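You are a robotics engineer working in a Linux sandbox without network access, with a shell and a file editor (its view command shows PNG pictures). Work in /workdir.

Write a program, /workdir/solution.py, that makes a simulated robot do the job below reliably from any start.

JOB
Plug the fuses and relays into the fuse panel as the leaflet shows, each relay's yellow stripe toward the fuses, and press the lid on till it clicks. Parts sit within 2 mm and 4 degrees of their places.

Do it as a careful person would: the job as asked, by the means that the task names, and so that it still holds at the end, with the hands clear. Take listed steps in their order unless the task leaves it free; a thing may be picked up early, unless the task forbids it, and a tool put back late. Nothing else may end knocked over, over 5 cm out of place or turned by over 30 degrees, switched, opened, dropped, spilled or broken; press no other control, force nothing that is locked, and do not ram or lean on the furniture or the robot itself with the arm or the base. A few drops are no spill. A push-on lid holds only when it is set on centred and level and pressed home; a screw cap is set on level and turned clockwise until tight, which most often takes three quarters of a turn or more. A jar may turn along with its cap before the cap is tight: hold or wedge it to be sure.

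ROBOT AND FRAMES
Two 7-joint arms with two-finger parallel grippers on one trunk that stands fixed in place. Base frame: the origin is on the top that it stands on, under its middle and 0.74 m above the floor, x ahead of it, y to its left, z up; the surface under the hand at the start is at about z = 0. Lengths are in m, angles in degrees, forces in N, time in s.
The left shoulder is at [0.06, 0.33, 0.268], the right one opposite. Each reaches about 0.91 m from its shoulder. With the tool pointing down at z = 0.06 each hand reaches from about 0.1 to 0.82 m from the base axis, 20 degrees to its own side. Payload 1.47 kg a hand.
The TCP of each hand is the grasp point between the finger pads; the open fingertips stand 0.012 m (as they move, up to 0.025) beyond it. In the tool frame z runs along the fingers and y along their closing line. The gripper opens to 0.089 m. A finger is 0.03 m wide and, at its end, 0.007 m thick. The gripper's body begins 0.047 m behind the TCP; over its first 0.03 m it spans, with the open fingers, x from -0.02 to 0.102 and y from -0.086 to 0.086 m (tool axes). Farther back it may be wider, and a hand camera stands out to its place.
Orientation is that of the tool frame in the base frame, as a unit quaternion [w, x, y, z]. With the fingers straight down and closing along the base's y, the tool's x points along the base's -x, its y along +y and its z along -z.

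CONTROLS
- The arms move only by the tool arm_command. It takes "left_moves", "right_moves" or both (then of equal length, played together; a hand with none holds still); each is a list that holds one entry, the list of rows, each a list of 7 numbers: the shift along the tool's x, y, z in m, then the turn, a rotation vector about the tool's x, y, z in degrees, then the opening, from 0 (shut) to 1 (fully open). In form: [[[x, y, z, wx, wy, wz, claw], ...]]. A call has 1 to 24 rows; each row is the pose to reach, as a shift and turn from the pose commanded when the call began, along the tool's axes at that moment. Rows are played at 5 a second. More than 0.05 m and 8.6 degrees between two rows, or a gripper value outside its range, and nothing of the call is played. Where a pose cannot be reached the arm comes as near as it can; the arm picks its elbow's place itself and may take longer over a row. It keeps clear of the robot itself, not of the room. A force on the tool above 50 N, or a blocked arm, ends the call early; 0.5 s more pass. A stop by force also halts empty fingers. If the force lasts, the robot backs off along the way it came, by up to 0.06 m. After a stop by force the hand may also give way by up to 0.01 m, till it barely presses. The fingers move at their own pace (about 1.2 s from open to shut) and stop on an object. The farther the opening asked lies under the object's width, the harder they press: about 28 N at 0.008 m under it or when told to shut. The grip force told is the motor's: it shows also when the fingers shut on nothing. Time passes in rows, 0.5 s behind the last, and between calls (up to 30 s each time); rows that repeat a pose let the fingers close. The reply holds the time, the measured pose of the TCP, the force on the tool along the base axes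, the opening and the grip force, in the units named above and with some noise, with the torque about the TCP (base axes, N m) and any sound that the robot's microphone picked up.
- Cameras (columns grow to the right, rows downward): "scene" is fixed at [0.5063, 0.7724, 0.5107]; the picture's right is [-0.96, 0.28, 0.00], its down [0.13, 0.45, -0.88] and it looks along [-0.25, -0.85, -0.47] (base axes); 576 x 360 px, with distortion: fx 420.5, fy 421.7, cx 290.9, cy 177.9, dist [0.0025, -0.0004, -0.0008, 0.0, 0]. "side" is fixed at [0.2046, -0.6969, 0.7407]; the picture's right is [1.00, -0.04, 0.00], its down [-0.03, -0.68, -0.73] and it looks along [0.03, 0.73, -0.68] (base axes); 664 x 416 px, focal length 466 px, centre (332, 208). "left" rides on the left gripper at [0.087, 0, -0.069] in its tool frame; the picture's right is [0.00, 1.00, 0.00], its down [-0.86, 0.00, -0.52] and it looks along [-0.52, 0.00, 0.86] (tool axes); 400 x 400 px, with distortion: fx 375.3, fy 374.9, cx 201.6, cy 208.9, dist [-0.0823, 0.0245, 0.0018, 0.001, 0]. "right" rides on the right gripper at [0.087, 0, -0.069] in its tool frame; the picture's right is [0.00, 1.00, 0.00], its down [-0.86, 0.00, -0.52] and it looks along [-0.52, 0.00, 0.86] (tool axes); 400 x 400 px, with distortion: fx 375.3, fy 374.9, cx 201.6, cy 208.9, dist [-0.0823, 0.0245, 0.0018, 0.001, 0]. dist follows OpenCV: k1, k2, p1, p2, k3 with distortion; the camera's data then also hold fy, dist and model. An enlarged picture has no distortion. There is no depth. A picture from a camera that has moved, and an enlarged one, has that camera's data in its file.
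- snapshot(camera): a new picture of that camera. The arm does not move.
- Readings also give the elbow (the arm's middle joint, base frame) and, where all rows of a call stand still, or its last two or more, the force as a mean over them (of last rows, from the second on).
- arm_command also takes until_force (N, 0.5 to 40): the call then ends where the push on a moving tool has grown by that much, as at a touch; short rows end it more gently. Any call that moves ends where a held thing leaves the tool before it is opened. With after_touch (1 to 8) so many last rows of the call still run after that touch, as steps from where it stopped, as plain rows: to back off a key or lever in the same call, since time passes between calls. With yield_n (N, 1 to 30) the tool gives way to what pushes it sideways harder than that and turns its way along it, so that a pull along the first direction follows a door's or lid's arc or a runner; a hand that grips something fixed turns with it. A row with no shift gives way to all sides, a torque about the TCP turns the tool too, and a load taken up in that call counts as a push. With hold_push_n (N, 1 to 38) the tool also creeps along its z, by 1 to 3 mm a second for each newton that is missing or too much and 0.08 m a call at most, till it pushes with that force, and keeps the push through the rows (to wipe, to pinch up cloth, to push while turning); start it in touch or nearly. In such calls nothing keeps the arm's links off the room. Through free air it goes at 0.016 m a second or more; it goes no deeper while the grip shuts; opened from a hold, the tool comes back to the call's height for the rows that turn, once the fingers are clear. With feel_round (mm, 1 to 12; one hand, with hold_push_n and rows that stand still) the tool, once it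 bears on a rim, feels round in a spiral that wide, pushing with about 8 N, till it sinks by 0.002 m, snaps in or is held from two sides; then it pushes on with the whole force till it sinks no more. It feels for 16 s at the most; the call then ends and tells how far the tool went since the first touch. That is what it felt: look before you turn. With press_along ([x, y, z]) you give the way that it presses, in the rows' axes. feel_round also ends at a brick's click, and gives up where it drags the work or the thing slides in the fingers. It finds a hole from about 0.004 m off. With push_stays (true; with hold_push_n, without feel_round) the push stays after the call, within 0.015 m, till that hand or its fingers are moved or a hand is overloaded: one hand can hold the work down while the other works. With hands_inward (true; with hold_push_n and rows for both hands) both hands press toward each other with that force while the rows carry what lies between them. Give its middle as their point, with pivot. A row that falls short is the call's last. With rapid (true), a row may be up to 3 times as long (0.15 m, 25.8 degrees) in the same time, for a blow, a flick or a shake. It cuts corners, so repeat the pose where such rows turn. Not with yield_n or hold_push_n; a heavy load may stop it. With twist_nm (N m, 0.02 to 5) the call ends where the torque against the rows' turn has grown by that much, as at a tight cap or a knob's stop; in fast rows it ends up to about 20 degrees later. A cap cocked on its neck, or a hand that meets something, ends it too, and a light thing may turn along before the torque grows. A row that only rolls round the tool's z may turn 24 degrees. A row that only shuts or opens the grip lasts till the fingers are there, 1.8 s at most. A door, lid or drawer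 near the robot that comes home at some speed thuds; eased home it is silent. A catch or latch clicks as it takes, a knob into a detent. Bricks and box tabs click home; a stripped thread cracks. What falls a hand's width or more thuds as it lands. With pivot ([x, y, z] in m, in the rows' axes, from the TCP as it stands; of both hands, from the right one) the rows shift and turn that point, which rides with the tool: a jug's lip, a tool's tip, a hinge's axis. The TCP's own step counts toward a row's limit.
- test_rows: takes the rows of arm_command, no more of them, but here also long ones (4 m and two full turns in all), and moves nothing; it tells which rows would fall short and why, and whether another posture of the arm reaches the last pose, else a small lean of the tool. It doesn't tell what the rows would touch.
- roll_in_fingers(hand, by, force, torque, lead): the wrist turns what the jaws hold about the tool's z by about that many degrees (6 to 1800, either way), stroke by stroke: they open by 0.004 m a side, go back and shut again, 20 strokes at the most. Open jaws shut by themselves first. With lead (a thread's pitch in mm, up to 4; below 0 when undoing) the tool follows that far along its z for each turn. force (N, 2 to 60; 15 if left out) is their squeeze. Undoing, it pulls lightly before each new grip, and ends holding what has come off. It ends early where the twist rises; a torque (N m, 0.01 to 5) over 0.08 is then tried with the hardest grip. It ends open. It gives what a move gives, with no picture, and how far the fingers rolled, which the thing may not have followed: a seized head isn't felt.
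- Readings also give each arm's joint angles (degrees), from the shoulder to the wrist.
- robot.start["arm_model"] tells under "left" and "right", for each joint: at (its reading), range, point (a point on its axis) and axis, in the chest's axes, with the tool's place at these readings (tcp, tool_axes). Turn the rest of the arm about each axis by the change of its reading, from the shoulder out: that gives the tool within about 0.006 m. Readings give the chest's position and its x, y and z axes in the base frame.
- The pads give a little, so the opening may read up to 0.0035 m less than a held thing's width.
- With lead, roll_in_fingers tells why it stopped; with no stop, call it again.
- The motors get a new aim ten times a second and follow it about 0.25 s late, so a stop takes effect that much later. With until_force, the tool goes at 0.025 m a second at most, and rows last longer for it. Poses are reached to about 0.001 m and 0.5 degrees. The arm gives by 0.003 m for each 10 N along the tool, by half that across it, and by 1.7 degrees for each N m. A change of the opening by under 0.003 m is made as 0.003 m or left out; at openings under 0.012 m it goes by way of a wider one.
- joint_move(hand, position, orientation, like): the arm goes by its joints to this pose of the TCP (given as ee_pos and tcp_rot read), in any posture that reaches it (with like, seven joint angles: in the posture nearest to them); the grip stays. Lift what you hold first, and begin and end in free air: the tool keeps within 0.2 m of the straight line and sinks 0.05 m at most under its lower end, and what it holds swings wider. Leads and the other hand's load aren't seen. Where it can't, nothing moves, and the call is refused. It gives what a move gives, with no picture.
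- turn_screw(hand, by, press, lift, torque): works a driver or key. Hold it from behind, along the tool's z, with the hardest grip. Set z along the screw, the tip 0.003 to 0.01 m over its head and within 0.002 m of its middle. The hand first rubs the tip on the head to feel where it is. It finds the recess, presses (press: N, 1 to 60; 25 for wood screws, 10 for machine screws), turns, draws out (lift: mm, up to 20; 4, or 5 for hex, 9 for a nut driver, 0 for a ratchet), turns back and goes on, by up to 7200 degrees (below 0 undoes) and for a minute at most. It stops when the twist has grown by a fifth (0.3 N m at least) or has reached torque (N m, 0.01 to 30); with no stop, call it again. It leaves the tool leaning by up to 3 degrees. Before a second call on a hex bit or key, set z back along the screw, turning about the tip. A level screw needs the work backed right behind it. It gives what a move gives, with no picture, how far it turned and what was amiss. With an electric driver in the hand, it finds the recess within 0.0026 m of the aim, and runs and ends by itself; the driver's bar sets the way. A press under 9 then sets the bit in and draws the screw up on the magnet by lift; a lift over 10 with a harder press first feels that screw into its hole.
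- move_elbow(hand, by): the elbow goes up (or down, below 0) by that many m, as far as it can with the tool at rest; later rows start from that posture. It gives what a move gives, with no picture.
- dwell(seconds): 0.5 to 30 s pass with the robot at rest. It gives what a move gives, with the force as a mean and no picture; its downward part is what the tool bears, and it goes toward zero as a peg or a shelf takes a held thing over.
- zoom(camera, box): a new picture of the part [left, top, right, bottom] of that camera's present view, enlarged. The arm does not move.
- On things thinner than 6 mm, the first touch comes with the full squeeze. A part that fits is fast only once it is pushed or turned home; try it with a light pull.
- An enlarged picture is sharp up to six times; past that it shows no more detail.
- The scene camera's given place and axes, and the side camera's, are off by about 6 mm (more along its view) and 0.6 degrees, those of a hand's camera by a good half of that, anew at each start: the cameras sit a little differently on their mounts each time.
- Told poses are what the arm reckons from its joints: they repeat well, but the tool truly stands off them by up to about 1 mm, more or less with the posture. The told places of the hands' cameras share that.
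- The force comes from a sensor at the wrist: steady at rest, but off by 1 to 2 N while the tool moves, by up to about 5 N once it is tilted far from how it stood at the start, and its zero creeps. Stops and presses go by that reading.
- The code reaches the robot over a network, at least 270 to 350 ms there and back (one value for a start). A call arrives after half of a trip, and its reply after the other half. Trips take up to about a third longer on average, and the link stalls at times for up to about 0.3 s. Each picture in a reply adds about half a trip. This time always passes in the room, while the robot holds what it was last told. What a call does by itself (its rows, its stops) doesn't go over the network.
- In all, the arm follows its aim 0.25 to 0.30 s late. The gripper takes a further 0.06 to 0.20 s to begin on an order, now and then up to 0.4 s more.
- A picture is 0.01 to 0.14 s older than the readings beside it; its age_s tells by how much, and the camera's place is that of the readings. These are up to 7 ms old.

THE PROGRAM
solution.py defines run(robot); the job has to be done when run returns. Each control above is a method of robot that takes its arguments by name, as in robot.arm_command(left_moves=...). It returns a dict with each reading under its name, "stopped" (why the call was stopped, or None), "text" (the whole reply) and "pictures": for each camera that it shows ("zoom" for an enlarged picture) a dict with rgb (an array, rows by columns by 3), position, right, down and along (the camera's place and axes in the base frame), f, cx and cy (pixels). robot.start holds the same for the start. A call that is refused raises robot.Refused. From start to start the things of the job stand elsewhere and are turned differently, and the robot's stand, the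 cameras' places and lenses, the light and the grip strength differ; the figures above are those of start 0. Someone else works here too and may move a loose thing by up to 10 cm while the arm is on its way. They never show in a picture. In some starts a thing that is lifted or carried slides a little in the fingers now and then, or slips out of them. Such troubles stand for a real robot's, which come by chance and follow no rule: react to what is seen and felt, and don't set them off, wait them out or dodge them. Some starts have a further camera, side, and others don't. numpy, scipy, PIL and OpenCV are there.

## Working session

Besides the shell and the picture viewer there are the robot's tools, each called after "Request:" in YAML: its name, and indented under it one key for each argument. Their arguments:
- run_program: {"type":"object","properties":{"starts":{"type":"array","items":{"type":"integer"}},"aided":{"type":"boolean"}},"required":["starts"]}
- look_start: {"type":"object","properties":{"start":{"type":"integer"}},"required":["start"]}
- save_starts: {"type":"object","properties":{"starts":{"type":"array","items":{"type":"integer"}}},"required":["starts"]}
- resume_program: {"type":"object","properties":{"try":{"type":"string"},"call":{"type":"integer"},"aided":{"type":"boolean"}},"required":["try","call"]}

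Start 0 reads:
time_s: 0.0
left_ee_pos: [0.4142, 0.2066, 0.3215]
left_tcp_rot: [0.0, -0.001, 1.0, -0.001]
left_wrist_force: [0.0, 0.0, 0.0]
left_torque: [0.0, 0.0, 0.0]
left_opening: 0.0887
left_finger_force: 0.2
left_joint angles: [84.4, -35.5, -48.7, 120.4, -25.9, 85.3, -136.1]
left_elbow: [0.0851, 0.475, 0.5269]
right_ee_pos: [0.3848, -0.072, 0.3322]
right_tcp_rot: [0.0, -0.001, 1.0, 0.0]
right_wrist_force: [0.0, 0.0, 0.0]
right_torque: [0.0, 0.0, 0.0]
right_opening: 0.0887
right_finger_force: 0.1
right_joint angles: [40.9, -12.5, -2.2, 113.0, -0.5, 79.5, -141.2]
right_elbow: [0.052, -0.3389, 0.565]
chest position: [-0.0002, -0.0001, 0.2679]
chest axes: [[1.0, 0.0004, 0.0], [-0.0004, 1.0, 0.0], [0.0, 0.0, 1.0]]
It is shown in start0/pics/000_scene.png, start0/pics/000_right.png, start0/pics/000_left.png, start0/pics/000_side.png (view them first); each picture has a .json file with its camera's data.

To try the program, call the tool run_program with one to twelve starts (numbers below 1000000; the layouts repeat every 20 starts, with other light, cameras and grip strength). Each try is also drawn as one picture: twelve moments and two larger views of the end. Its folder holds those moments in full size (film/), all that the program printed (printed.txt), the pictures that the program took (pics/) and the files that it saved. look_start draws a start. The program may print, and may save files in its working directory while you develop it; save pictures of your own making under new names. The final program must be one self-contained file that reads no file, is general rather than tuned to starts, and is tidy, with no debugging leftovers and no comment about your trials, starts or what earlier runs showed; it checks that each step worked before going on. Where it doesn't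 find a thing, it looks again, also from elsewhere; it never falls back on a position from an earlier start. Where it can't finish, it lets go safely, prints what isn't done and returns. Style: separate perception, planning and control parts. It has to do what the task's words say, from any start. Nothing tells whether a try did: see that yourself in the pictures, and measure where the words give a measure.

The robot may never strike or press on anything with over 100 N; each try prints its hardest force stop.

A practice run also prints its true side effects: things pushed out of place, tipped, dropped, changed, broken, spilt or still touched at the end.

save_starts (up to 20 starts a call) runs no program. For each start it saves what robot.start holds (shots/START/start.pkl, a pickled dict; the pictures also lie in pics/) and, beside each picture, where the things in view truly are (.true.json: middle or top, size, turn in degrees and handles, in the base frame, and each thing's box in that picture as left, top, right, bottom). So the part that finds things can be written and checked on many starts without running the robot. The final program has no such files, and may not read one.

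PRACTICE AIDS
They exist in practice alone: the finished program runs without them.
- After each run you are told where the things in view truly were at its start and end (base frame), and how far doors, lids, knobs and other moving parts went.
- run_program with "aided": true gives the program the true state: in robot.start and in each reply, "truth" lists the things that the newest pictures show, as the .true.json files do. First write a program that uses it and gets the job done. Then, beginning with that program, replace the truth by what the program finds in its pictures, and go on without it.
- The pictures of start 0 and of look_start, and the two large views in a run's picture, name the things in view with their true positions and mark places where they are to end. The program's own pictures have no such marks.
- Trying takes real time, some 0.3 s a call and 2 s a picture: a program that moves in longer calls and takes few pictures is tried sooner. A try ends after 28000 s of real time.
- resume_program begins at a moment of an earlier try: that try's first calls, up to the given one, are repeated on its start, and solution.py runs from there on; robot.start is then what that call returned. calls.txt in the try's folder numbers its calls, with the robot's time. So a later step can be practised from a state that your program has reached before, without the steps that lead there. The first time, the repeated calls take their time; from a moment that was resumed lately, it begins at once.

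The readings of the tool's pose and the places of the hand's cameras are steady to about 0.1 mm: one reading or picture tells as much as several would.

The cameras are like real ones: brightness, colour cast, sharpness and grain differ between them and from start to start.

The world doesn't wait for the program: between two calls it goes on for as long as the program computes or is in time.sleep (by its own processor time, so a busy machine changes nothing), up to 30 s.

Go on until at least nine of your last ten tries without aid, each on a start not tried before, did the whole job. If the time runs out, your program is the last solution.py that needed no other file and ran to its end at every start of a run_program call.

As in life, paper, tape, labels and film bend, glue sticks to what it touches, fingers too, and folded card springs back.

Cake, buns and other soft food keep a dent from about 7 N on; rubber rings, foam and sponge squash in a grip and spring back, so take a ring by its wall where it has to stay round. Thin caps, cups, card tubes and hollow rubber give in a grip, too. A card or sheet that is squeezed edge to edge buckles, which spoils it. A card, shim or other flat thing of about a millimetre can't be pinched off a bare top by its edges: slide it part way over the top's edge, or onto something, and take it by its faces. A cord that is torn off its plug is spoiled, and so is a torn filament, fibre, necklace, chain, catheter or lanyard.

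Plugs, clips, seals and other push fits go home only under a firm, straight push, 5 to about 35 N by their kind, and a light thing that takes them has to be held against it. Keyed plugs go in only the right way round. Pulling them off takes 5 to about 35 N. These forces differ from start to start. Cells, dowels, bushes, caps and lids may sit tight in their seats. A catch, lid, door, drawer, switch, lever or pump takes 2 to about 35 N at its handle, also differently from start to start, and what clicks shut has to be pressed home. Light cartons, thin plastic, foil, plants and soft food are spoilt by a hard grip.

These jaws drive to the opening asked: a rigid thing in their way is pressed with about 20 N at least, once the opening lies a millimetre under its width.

```bash
cd /workdir; ls -laR . | head -50; cat start0/pics/*.json; nproc; free -g; python3 -V; python3 -c "import cv2, scipy, numpy; print(cv2.__version__, scipy.__version__, numpy.__version__)"
```

```text
.:
total 16
drwxr-xr-x  4 agent agent 4096 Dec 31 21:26 .
drwxr-xr-x 22 root  root  4096 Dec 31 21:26 ..
drwxr-xr-x  2 agent agent 4096 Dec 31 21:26 pics
drwxr-xr-x  3 agent agent 4096 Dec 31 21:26 start0

./pics:
total 8
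drwxr-xr-x 2 agent agent 4096 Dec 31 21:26 .
drwxr-xr-x 4 agent agent 4096 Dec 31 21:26 ..

./start0:
total 12
drwxr-xr-x 3 agent agent 4096 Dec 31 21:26 .
drwxr-xr-x 4 agent agent 4096 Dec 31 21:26 ..
drwxr-xr-x 2 agent agent 4096 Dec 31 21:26 pics

./start0/pics:
total 1088
drwxr-xr-x 2 agent agent   4096 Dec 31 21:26 .
drwxr-xr-x 3 agent agent   4096 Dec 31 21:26 ..
-rw-r--r-- 1 agent agent    271 Jan  1  1970 000_left.json
-rw-r--r-- 1 agent agent 187015 Jan  1  1970 000_left.png
-rw-r--r-- 1 agent agent    267 Jan  1  1970 000_right.json
-rw-r--r-- 1 agent agent 233325 Jan  1  1970 000_right.png
-rw-r--r-- 1 agent agent    273 Jan  1  1970 000_scene.json
-rw-r--r-- 1 agent agent 290894 Jan  1  1970 000_scene.png
-rw-r--r-- 1 agent agent    199 Jan  1  1970 000_side.json
-rw-r--r-- 1 agent agent 371674 Jan  1  1970 000_side.png
{"position": [0.3277, 0.206, 0.3915], "right": [-0.0011, 1.0, 0.0001], "down": [0.8553, 0.0008, 0.5181], "along": [0.5181, 0.0006, -0.8553], "f": 375.3, "cx": 201.6, "cy": 208.9, "fy": 374.9, "dist": [-0.0823, 0.0245, 0.0018, 0.001, 0], "model": "radial", "age_s": 0.077}{"position": [0.2972, -0.0722, 0.402], "right": [-0.0012, 1.0, 0.0013], "down": [0.856, 0.0004, 0.517], "along": [0.517, 0.0017, -0.856], "f": 375.3, "cx": 201.6, "cy": 208.9, "fy": 374.9, "dist": [-0.0823, 0.0245, 0.0018, 0.001, 0], "model": "radial", "age_s": 0.09}{"position": [0.5063, 0.7724, 0.5107], "right": [-0.9601, 0.2795, 0.0], "down": [0.1322, 0.4542, -0.881], "along": [-0.2463, -0.8459, -0.4731], "f": 420.5, "cx": 290.9, "cy": 177.9, "fy": 421.7, "dist": [0.0025, -0.0004, -0.0008, 0.0, 0], "model": "radial", "age_s": 0.072}{"position": [0.2046, -0.6969, 0.7407], "right": [0.9991, -0.0429, 0.0], "down": [-0.0293, -0.6837, -0.7292], "along": [0.0313, 0.7285, -0.6843],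 "f": 466.5, "cx": 332.0, "cy": 208.0, "age_s": 0.079}2
               total        used        free      shared  buff/cache   available
Mem:               3           0           3           0           0           3
Swap:              0           0           0
Python 3.13.15
4.12.0 1.16.1 2.3.5
```

View /workdir/start0/pics/000_scene.png

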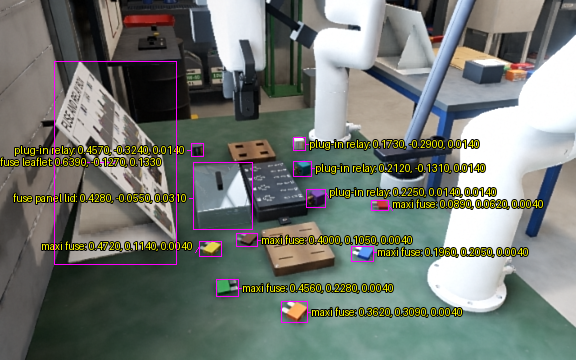

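View /workdir/start0/pics/000_right.png

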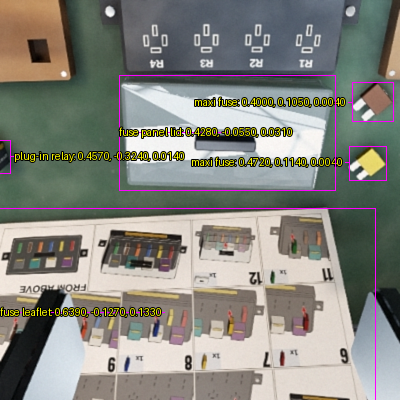

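View /workdir/start0/pics/000_left.png

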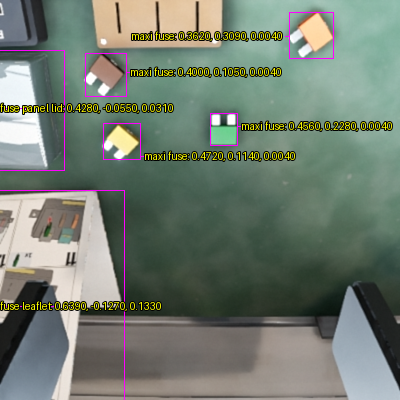

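View /workdir/start0/pics/000_side.png

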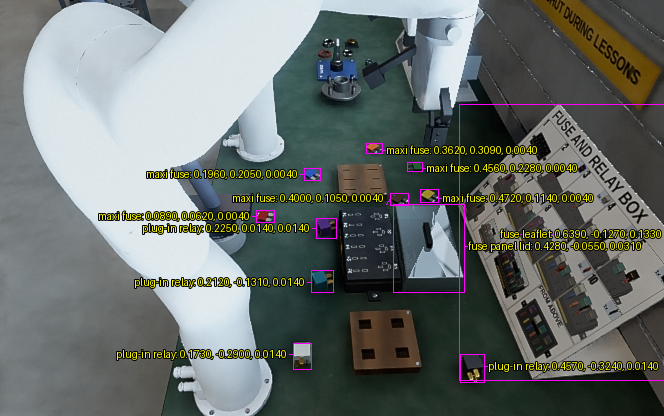

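Request:
save_starts:
  starts: [0,1,2,3,4,5,6,7,8,9,10,11,12,13,14,15,16,17,18,19]

```text
shots/0: start.pkl, pics/000_scene.true.json, pics/000_right.true.json, pics/000_left.true.json, pics/000_side.true.json
shots/1: start.pkl, pics/000_scene.true.json, pics/000_right.true.json, pics/000_left.true.json, pics/000_side.true.json
shots/2: start.pkl, pics/000_scene.true.json, pics/000_right.true.json, pics/000_left.true.json, pics/000_side.true.json
shots/3: start.pkl, pics/000_scene.true.json, pics/000_right.true.json, pics/000_left.true.json, pics/000_side.true.json
shots/4: start.pkl, pics/000_scene.true.json, pics/000_right.true.json, pics/000_left.true.json, pics/000_side.true.json
shots/5: start.pkl, pics/000_scene.true.json, pics/000_right.true.json, pics/000_left.true.json, pics/000_side.true.json
shots/6: start.pkl, pics/000_scene.true.json, pics/000_right.true.json, pics/000_left.true.json, pics/000_side.true.json
shots/7: start.pkl, pics/000_scene.true.json, pics/000_right.true.json, pics/000_left.true.json, pics/000_side.true.json
shots/8: start.pkl, pics/000_scene.true.json, pics/000_right.true.json, pics/000_left.true.json, pics/000_side.true.json
shots/9: start.pkl, pics/000_scene.true.json, pics/000_right.true.json, pics/000_left.true.json, pics/000_side.true.json
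shots/10: start.pkl, pics/000_scene.true.json, pics/000_right.true.json, pics/000_left.true.json, pics/000_side.true.json
shots/11: start.pkl, pics/000_scene.true.json, pics/000_right.true.json, pics/000_left.true.json, pics/000_side.true.json
shots/12: start.pkl, pics/000_scene.true.json, pics/000_right.true.json, pics/000_left.true.json, pics/000_side.true.json
shots/13: start.pkl, pics/000_scene.true.json, pics/000_right.true.json, pics/000_left.true.json, pics/000_side.true.json
shots/14: start.pkl, pics/000_scene.true.json, pics/000_right.true.json, pics/000_left.true.json, pics/000_side.true.json
shots/15: start.pkl, pics/000_scene.true.json, pics/000_right.true.json, pics/000_left.true.json, pics/000_side.true.json
shots/16: start.pkl, pics/000_scene.true.json, pics/000_right.true.json, pics/000_left.true.json, pics/000_side.true.json
shots/17: start.pkl, pics/000_scene.true.json, pics/000_right.true.json, pics/000_left.true.json, pics/000_side.true.json
shots/18: start.pkl, pics/000_scene.true.json, pics/000_right.true.json, pics/000_left.true.json, pics/000_side.true.json
shots/19: start.pkl, pics/000_scene.true.json, pics/000_right.true.json, pics/000_left.true.json, pics/000_side.true.json
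```

Request:
look_start:
  start: 1

```text
time_s: 0.0
left_ee_pos: [0.3891, 0.0449, 0.2891]
left_tcp_rot: [0.0, 0.0, 1.0, 0.0]
left_wrist_force: [0.0, 0.0, 0.0]
left_torque: [0.0, 0.0, 0.0]
left_opening: 0.0889
left_finger_force: 0.1
left_joint angles: [40.3, -8.3, 0.6, 115.9, 0.1, 72.4, -139.1]
left_elbow: [0.0671, 0.323, 0.5661]
right_ee_pos: [0.3919, -0.246, 0.2926]
right_tcp_rot: [0.001, 0.0, 1.0, 0.0]
right_wrist_force: [0.0, 0.0, 0.0]
right_torque: [0.0, 0.0, 0.0]
right_opening: 0.0889
right_finger_force: 0.1
right_joint angles: [74.7, -42.0, -44.7, 130.1, -28.4, 83.4, -138.0]
right_elbow: [0.051, -0.5019, 0.511]
chest position: [-0.0001, -0.0, 0.2682]
chest axes: [[1.0, 0.0004, 0.0], [-0.0004, 1.0, 0.0], [0.0, 0.0, 1.0]]
head pan, tilt: [-11.6, 61.0]
pictures: runs/002_start1/pics/000_scene.png, runs/002_start1/pics/000_right.png, runs/002_start1/pics/000_left.png, runs/002_start1/pics/000_side.png
```

```bash
cd /workdir; ls -R shots/0 runs; cat shots/0/pics/000_scene.true.json; echo; cat shots/0/pics/000_side.true.json | head -c 3000; python3 -c "
import pickle
d=pickle.load(open('shots/0/start.pkl','rb'))
for k,v in d.items():
    if k=='pictures':
        for c,p in v.items(): print(c,{a:(b.shape if a=='rgb' else b) for a,b in p.items()})
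    else: print(k,repr(v))
"
```

```text
runs:
002_start1

runs/002_start1:
pics

runs/002_start1/pics:
000_left.json
000_left.png
000_right.json
000_right.png
000_scene.json
000_scene.png
000_side.json
000_side.png

shots/0:
pics
start.pkl

shots/0/pics:
000_left.json
000_left.png
000_left.true.json
000_right.json
000_right.png
000_right.true.json
000_scene.json
000_scene.png
000_scene.true.json
000_side.json
000_side.png
000_side.true.json
{"time_s": 0.0, "things": [{"name": "maxi fuse", "centre": [0.472, 0.114, 0.004], "size": [0.009, 0.029, 0.034], "yaw": -44.0, "tilt": 90, "foot_top_z": [0.0, 0.009], "box": [199, 241, 221, 256]}, {"name": "maxi fuse", "centre": [0.456, 0.228, 0.004], "size": [0.009, 0.029, 0.034], "yaw": -180.0, "tilt": 90, "foot_top_z": [0.0, 0.009], "box": [216, 279, 238, 296]}, {"name": "maxi fuse", "centre": [0.362, 0.309, 0.004], "size": [0.009, 0.029, 0.034], "yaw": -51.0, "tilt": 90, "foot_top_z": [0.0, 0.009], "box": [281, 301, 307, 322]}, {"name": "maxi fuse", "centre": [0.089, 0.062, 0.004], "size": [0.009, 0.029, 0.034], "yaw": 164.0, "tilt": 90, "foot_top_z": [0.0, 0.009], "box": [371, 200, 388, 210]}, {"name": "maxi fuse", "centre": [0.196, 0.205, 0.004], "size": [0.009, 0.029, 0.034], "yaw": 136.0, "tilt": 90, "foot_top_z": [0.0, 0.009], "box": [351, 246, 373, 261]}, {"name": "maxi fuse", "centre": [0.4, 0.105, 0.004], "size": [0.009, 0.029, 0.034], "yaw": 137.0, "tilt": 90, "foot_top_z": [0.0, 0.009], "box": [236, 233, 257, 246]}, {"name": "plug-in relay", "centre": [0.173, -0.29, 0.014], "size": [0.028, 0.028, 0.037], "yaw": -91.0, "tilt": 90, "foot_top_z": [0.0, 0.028], "box": [293, 137, 305, 150]}, {"name": "plug-in relay", "centre": [0.457, -0.324, 0.014], "size": [0.028, 0.028, 0.037], "yaw": -85.0, "tilt": 90, "foot_top_z": [0.0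, 0.028], "box": [191, 143, 203, 156]}, {"name": "plug-in relay", "centre": [0.225, 0.014, 0.014], "size": [0.028, 0.028, 0.037], "yaw": 19.0, "tilt": 90, "foot_top_z": [0.0, 0.028], "box": [306, 189, 325, 207]}, {"name": "plug-in relay", "centre": [0.212, -0.131, 0.014], "size": [0.028, 0.028, 0.037], "yaw": 17.0, "tilt": 90, "foot_top_z": [0.0, 0.028], "box": [293, 161, 311, 176]}, {"name": "fuse panel lid", "centre": [0.428, -0.055, 0.031], "size": [0.204, 0.11, 0.061], "yaw": -92.0, "tilt": 0, "foot_top_z": [0.0, 0.061], "box": [193, 162, 252, 229]}, {"name": "fuse leaflet", "centre": [0.639, -0.127, 0.133], "size": [0.42, 0.193, 0.265], "yaw": -87.0, "tilt": 0, "foot_top_z": [0.0, 0.265], "box": [54, 61, 176, 264]}]}
{"time_s": 0.0, "things": [{"name": "maxi fuse", "centre": [0.472, 0.114, 0.004], "size": [0.009, 0.029, 0.034], "yaw": -44.0, "tilt": 90, "foot_top_z": [0.0, 0.009], "box": [420, 189, 438, 202]}, {"name": "maxi fuse", "centre": [0.456, 0.228, 0.004], "size": [0.009, 0.029, 0.034], "yaw": -180.0, "tilt": 90, "foot_top_z": [0.0, 0.009], "box": [407, 162, 422, 171]}, {"name": "maxi fuse", "centre": [0.362, 0.309, 0.004], "size": [0.009, 0.029, 0.034], "yaw": -51.0, "tilt": 90, "foot_top_z": [0.0, 0.009], "box": [366, 143, 382, 153]}, {"name": "maxi fuse", "centre": [0.089, 0.062, 0.004], "size": [0.009, 0.029, 0.034], "yaw": 164.0, "tilt": 90, "foot_top_z": [0.0, 0.009], "box": [256, 210, 274, 222]}, {"name": "maxi fuse", "centre": [0.196, 0.205, 0.004], "size": [0.009, 0.029, 0.034], "yaw": 136.0, "tilt": 90, "foot_top_z": [0.0, 0.009], "box": [304, 168, 320, 180]}, {"name": "maxi fuse", "centre": [0.4, 0.105, 0.004], "size": [0.009, 0.029, 0.034], "yaw": 137.0, "tilt": 90, "foot_top_z": [0.0, 0.009], "box": [390, 193, 408, 205]}, {"name": "plug-in relay",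 "centre": [0.173, -0.29, 0.014], "size": [0.028, 0.028, 0.037], "yaw": -91.0, "tilt": 90, "foot_top_z": [0.0, 0.028], "box": [293, 343, 311, 369]}, {"name": "plug-in relay", "centre": [0.457, -0.324, 0.014], "size": [0.028, 0.028, 0.037], "yaw": -85.0, "tilt": 90, "foot_top_z": [0.0, 0.028], "box": [460, 354, 484, 382]}, {"name": "plug-in relay", "centre": [0.225, 0.014, 0.014], "size": [0.028, 0.028, 0.037], "yaw": 19.0, "tilt": 90, "foot_top_z": [0.0, 0.028], "box": [316, 218, 336, 238]}, {"name": "plug-in relay", "centre": [0.212, -0.131, 0.014], "size": [0.028, 0.028, 0.037], "yaw": 17.0, "tilt": 90, "foot_top_z": [0.0, 0.028], "box": [311, 270, 333, 292]}, {"name": "fuse panel lid", "centre": [0.428, -0.055, 0.031], "size": [0.204, 0.11, 0.061], "yaw": -92.0, "tilt": 0, "foot_top_z": [0.0, 0.061], "box": [393, 204, 464, 292]}, {"name": "fuse leaflet", "centre": [0.639, -0.127, 0.133], "size": [0.42, 0.193, 0.265], "yaw": -87.0, "tilt": 0, "foot_top_z": [0.0, 0.265], "box": [459, 104, 664, 380]}]}stopped None
text 'time_s: 0.0\nleft_ee_pos: [0.4142, 0.2066, 0.3215]\nleft_tcp_rot: [0.0, -0.001, 1.0, -0.001]\nleft_wrist_force: [0.0, 0.0, 0.0]\nleft_torque: [0.0, 0.0, 0.0]\nleft_opening: 0.0887\nleft_finger_force: 0.2\nleft_joint angles: [84.4, -35.5, -48.7, 120.4, -25.9, 85.3, -136.1]\nleft_elbow: [0.0851, 0.475, 0.5269]\nright_ee_pos: [0.3848, -0.072, 0.3322]\nright_tcp_rot: [0.0, -0.001, 1.0, 0.0]\nright_wrist_force: [0.0, 0.0, 0.0]\nright_torque: [0.0, 0.0, 0.0]\nright_opening: 0.0887\nright_finger_force: 0.1\nright_joint angles: [40.9, -12.5, -2.2, 113.0, -0.5, 79.5, -141.2]\nright_elbow: [0.052, -0.3389, 0.565]\nchest position: [-0.0002, -0.0001, 0.2679]\nchest axes: [[1.0, 0.0004, 0.0], [-0.0004, 1.0, 0.0], [0.0, 0.0, 1.0]]'
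time_s 0.0
left_ee_pos [0.4142, 0.2066, 0.3215]
left_tcp_rot [0.0, -0.001, 1.0, -0.001]
left_wrist_force [0.0, 0.0, 0.0]
left_torque [0.0, 0.0, 0.0]
left_opening 0.0887
left_finger_force 0.2
left_joint angles [84.4, -35.5, -48.7, 120.4, -25.9, 85.3, -136.1]
left_elbow [0.0851, 0.475, 0.5269]
right_ee_pos [0.3848, -0.072, 0.3322]
right_tcp_rot [0.0, -0.001, 1.0, 0.0]
right_wrist_force [0.0, 0.0, 0.0]
right_torque [0.0, 0.0, 0.0]
right_opening 0.0887
right_finger_force 0.1
right_joint angles [40.9, -12.5, -2.2, 113.0, -0.5, 79.5, -141.2]
right_elbow [0.052, -0.3389, 0.565]
chest position [-0.0002, -0.0001, 0.2679]
chest axes [[1.0, 0.0004, 0.0], [-0.0004, 1.0, 0.0], [0.0, 0.0, 1.0]]
scene {'position': array([0.5063, 0.7724, 0.5107]), 'right': array([-0.9601,  0.2795,  0.    ]), 'down': array([ 0.1322,  0.4542, -0.881 ]), 'along': array([-0.2463, -0.8459, -0.4731]), 'f': 420.5, 'cx': 290.9, 'cy': 177.9, 'fy': 421.7, 'dist': array([ 0.0025, -0.0004, -0.0008,  0.    ,  0.    ]), 'model': 'radial', 'age_s': 0.072, 'rgb': (360, 576, 3)}
right {'position': array([ 0.2972, -0.0722,  0.402 ]), 'right': array([-0.0012,  1.    ,  0.0013]), 'down': array([8.56e-01, 4.00e-04, 5.17e-01]), 'along': array([ 0.517 ,  0.0017, -0.856 ]), 'f': 375.3, 'cx': 201.6, 'cy': 208.9, 'fy': 374.9, 'dist': array([-0.0823,  0.0245,  0.0018,  0.001 ,  0.    ]), 'model': 'radial', 'age_s': 0.09, 'rgb': (400, 400, 3)}
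left {'position': array([0.3277, 0.206 , 0.3915]), 'right': array([-1.1e-03,  1.0e+00,  1.0e-04]), 'down': array([8.553e-01, 8.000e-04, 5.181e-01]), 'along': array([ 5.181e-01,  6.000e-04, -8.553e-01]), 'f': 375.3, 'cx': 201.6, 'cy': 208.9, 'fy': 374.9, 'dist': array([-0.0823,  0.0245,  0.0018,  0.001 ,  0.    ]), 'model': 'radial', 'age_s': 0.077, 'rgb': (400, 400, 3)}
side {'position': array([ 0.2046, -0.6969,  0.7407]), 'right': array([ 0.9991, -0.0429,  0.    ]), 'down': array([-0.0293, -0.6837, -0.7292]), 'along': array([ 0.0313,  0.7285, -0.6843]), 'f': 466.5, 'cx': 332.0, 'cy': 208.0, 'age_s': 0.079, 'rgb': (416, 664, 3)}
arm_model {'left': {'at': [84.39, -35.53, -48.71, 120.39, -25.94, 85.26, -136.14], 'range': [[-175.0, 175.0], [-116.0, 118.0], [-175.0, 175.0], [-3.0, 181.0], [-175.0, 175.0], [-95.0, 178.0], [-175.0, 175.0]], 'point': [[0.06, 0.33, 0.0], [0.06, 0.33, 0.0], [0.0433, 0.4994, 0.2385], [0.0854, 0.4752, 0.2586], [0.3592, 0.2595, 0.3004], [0.3592, 0.2595, 0.3004], [0.4141, 0.2067, 0.2035]], 'axis': [[0.0, 0.0, -1.0], [0.9952, 0.0978, 0.0], [0.0568, -0.5783, -0.8138], [0.5969, 0.6731, -0.4366], [-0.7191, 0.6902, 0.0809], [0.6924, 0.7215, -0.0006], [-0.0008, 0.0017, 1.0]], 'slides': [False, False, False, False, False, False, False], 'tcp': [0.4143, 0.2064, 0.0537], 'tool_axes': [[-1.0, -0.0007, -0.0008], [-0.0007, 1.0, -0.0017], [0.0008, -0.0017, -1.0]]}, 'right': {'at': [40.92, -12.5, -2.18, 113.02, -0.49, 79.5, -141.17], 'range': [[-175.0, 175.0], [-116.0, 118.0], [-175.0, 175.0], [-3.0, 181.0], [-175.0, 175.0], [-95.0, 178.0], [-175.0, 175.0]], 'point': [[0.06, -0.33, 0.0], [0.06, -0.33, 0.0], [0.0121, -0.3715, 0.2861], [0.0521, -0.3395, 0.2974], [0.3257, -0.1198, 0.3111], [0.3257, -0.1198, 0.3111], [0.3848, -0.0721, 0.2141]], 'axis': [[0.0, 0.0, 1.0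], [-0.655, 0.7557, 0.0], [-0.1636, -0.1418, 0.9763], [-0.6264, 0.7794, 0.0082], [0.7654, 0.6171, -0.1826], [-0.6277, 0.7785, -0.0002], [-0.0001, -0.0003, -1.0]], 'slides': [False, False, False, False, False, False, False], 'tcp': [0.3848, -0.0722, 0.0643], 'tool_axes': [[-1.0, -0.0009, 0.0001], [-0.0009, 1.0, -0.0003], [-0.0001, -0.0003, -1.0]]}}
```

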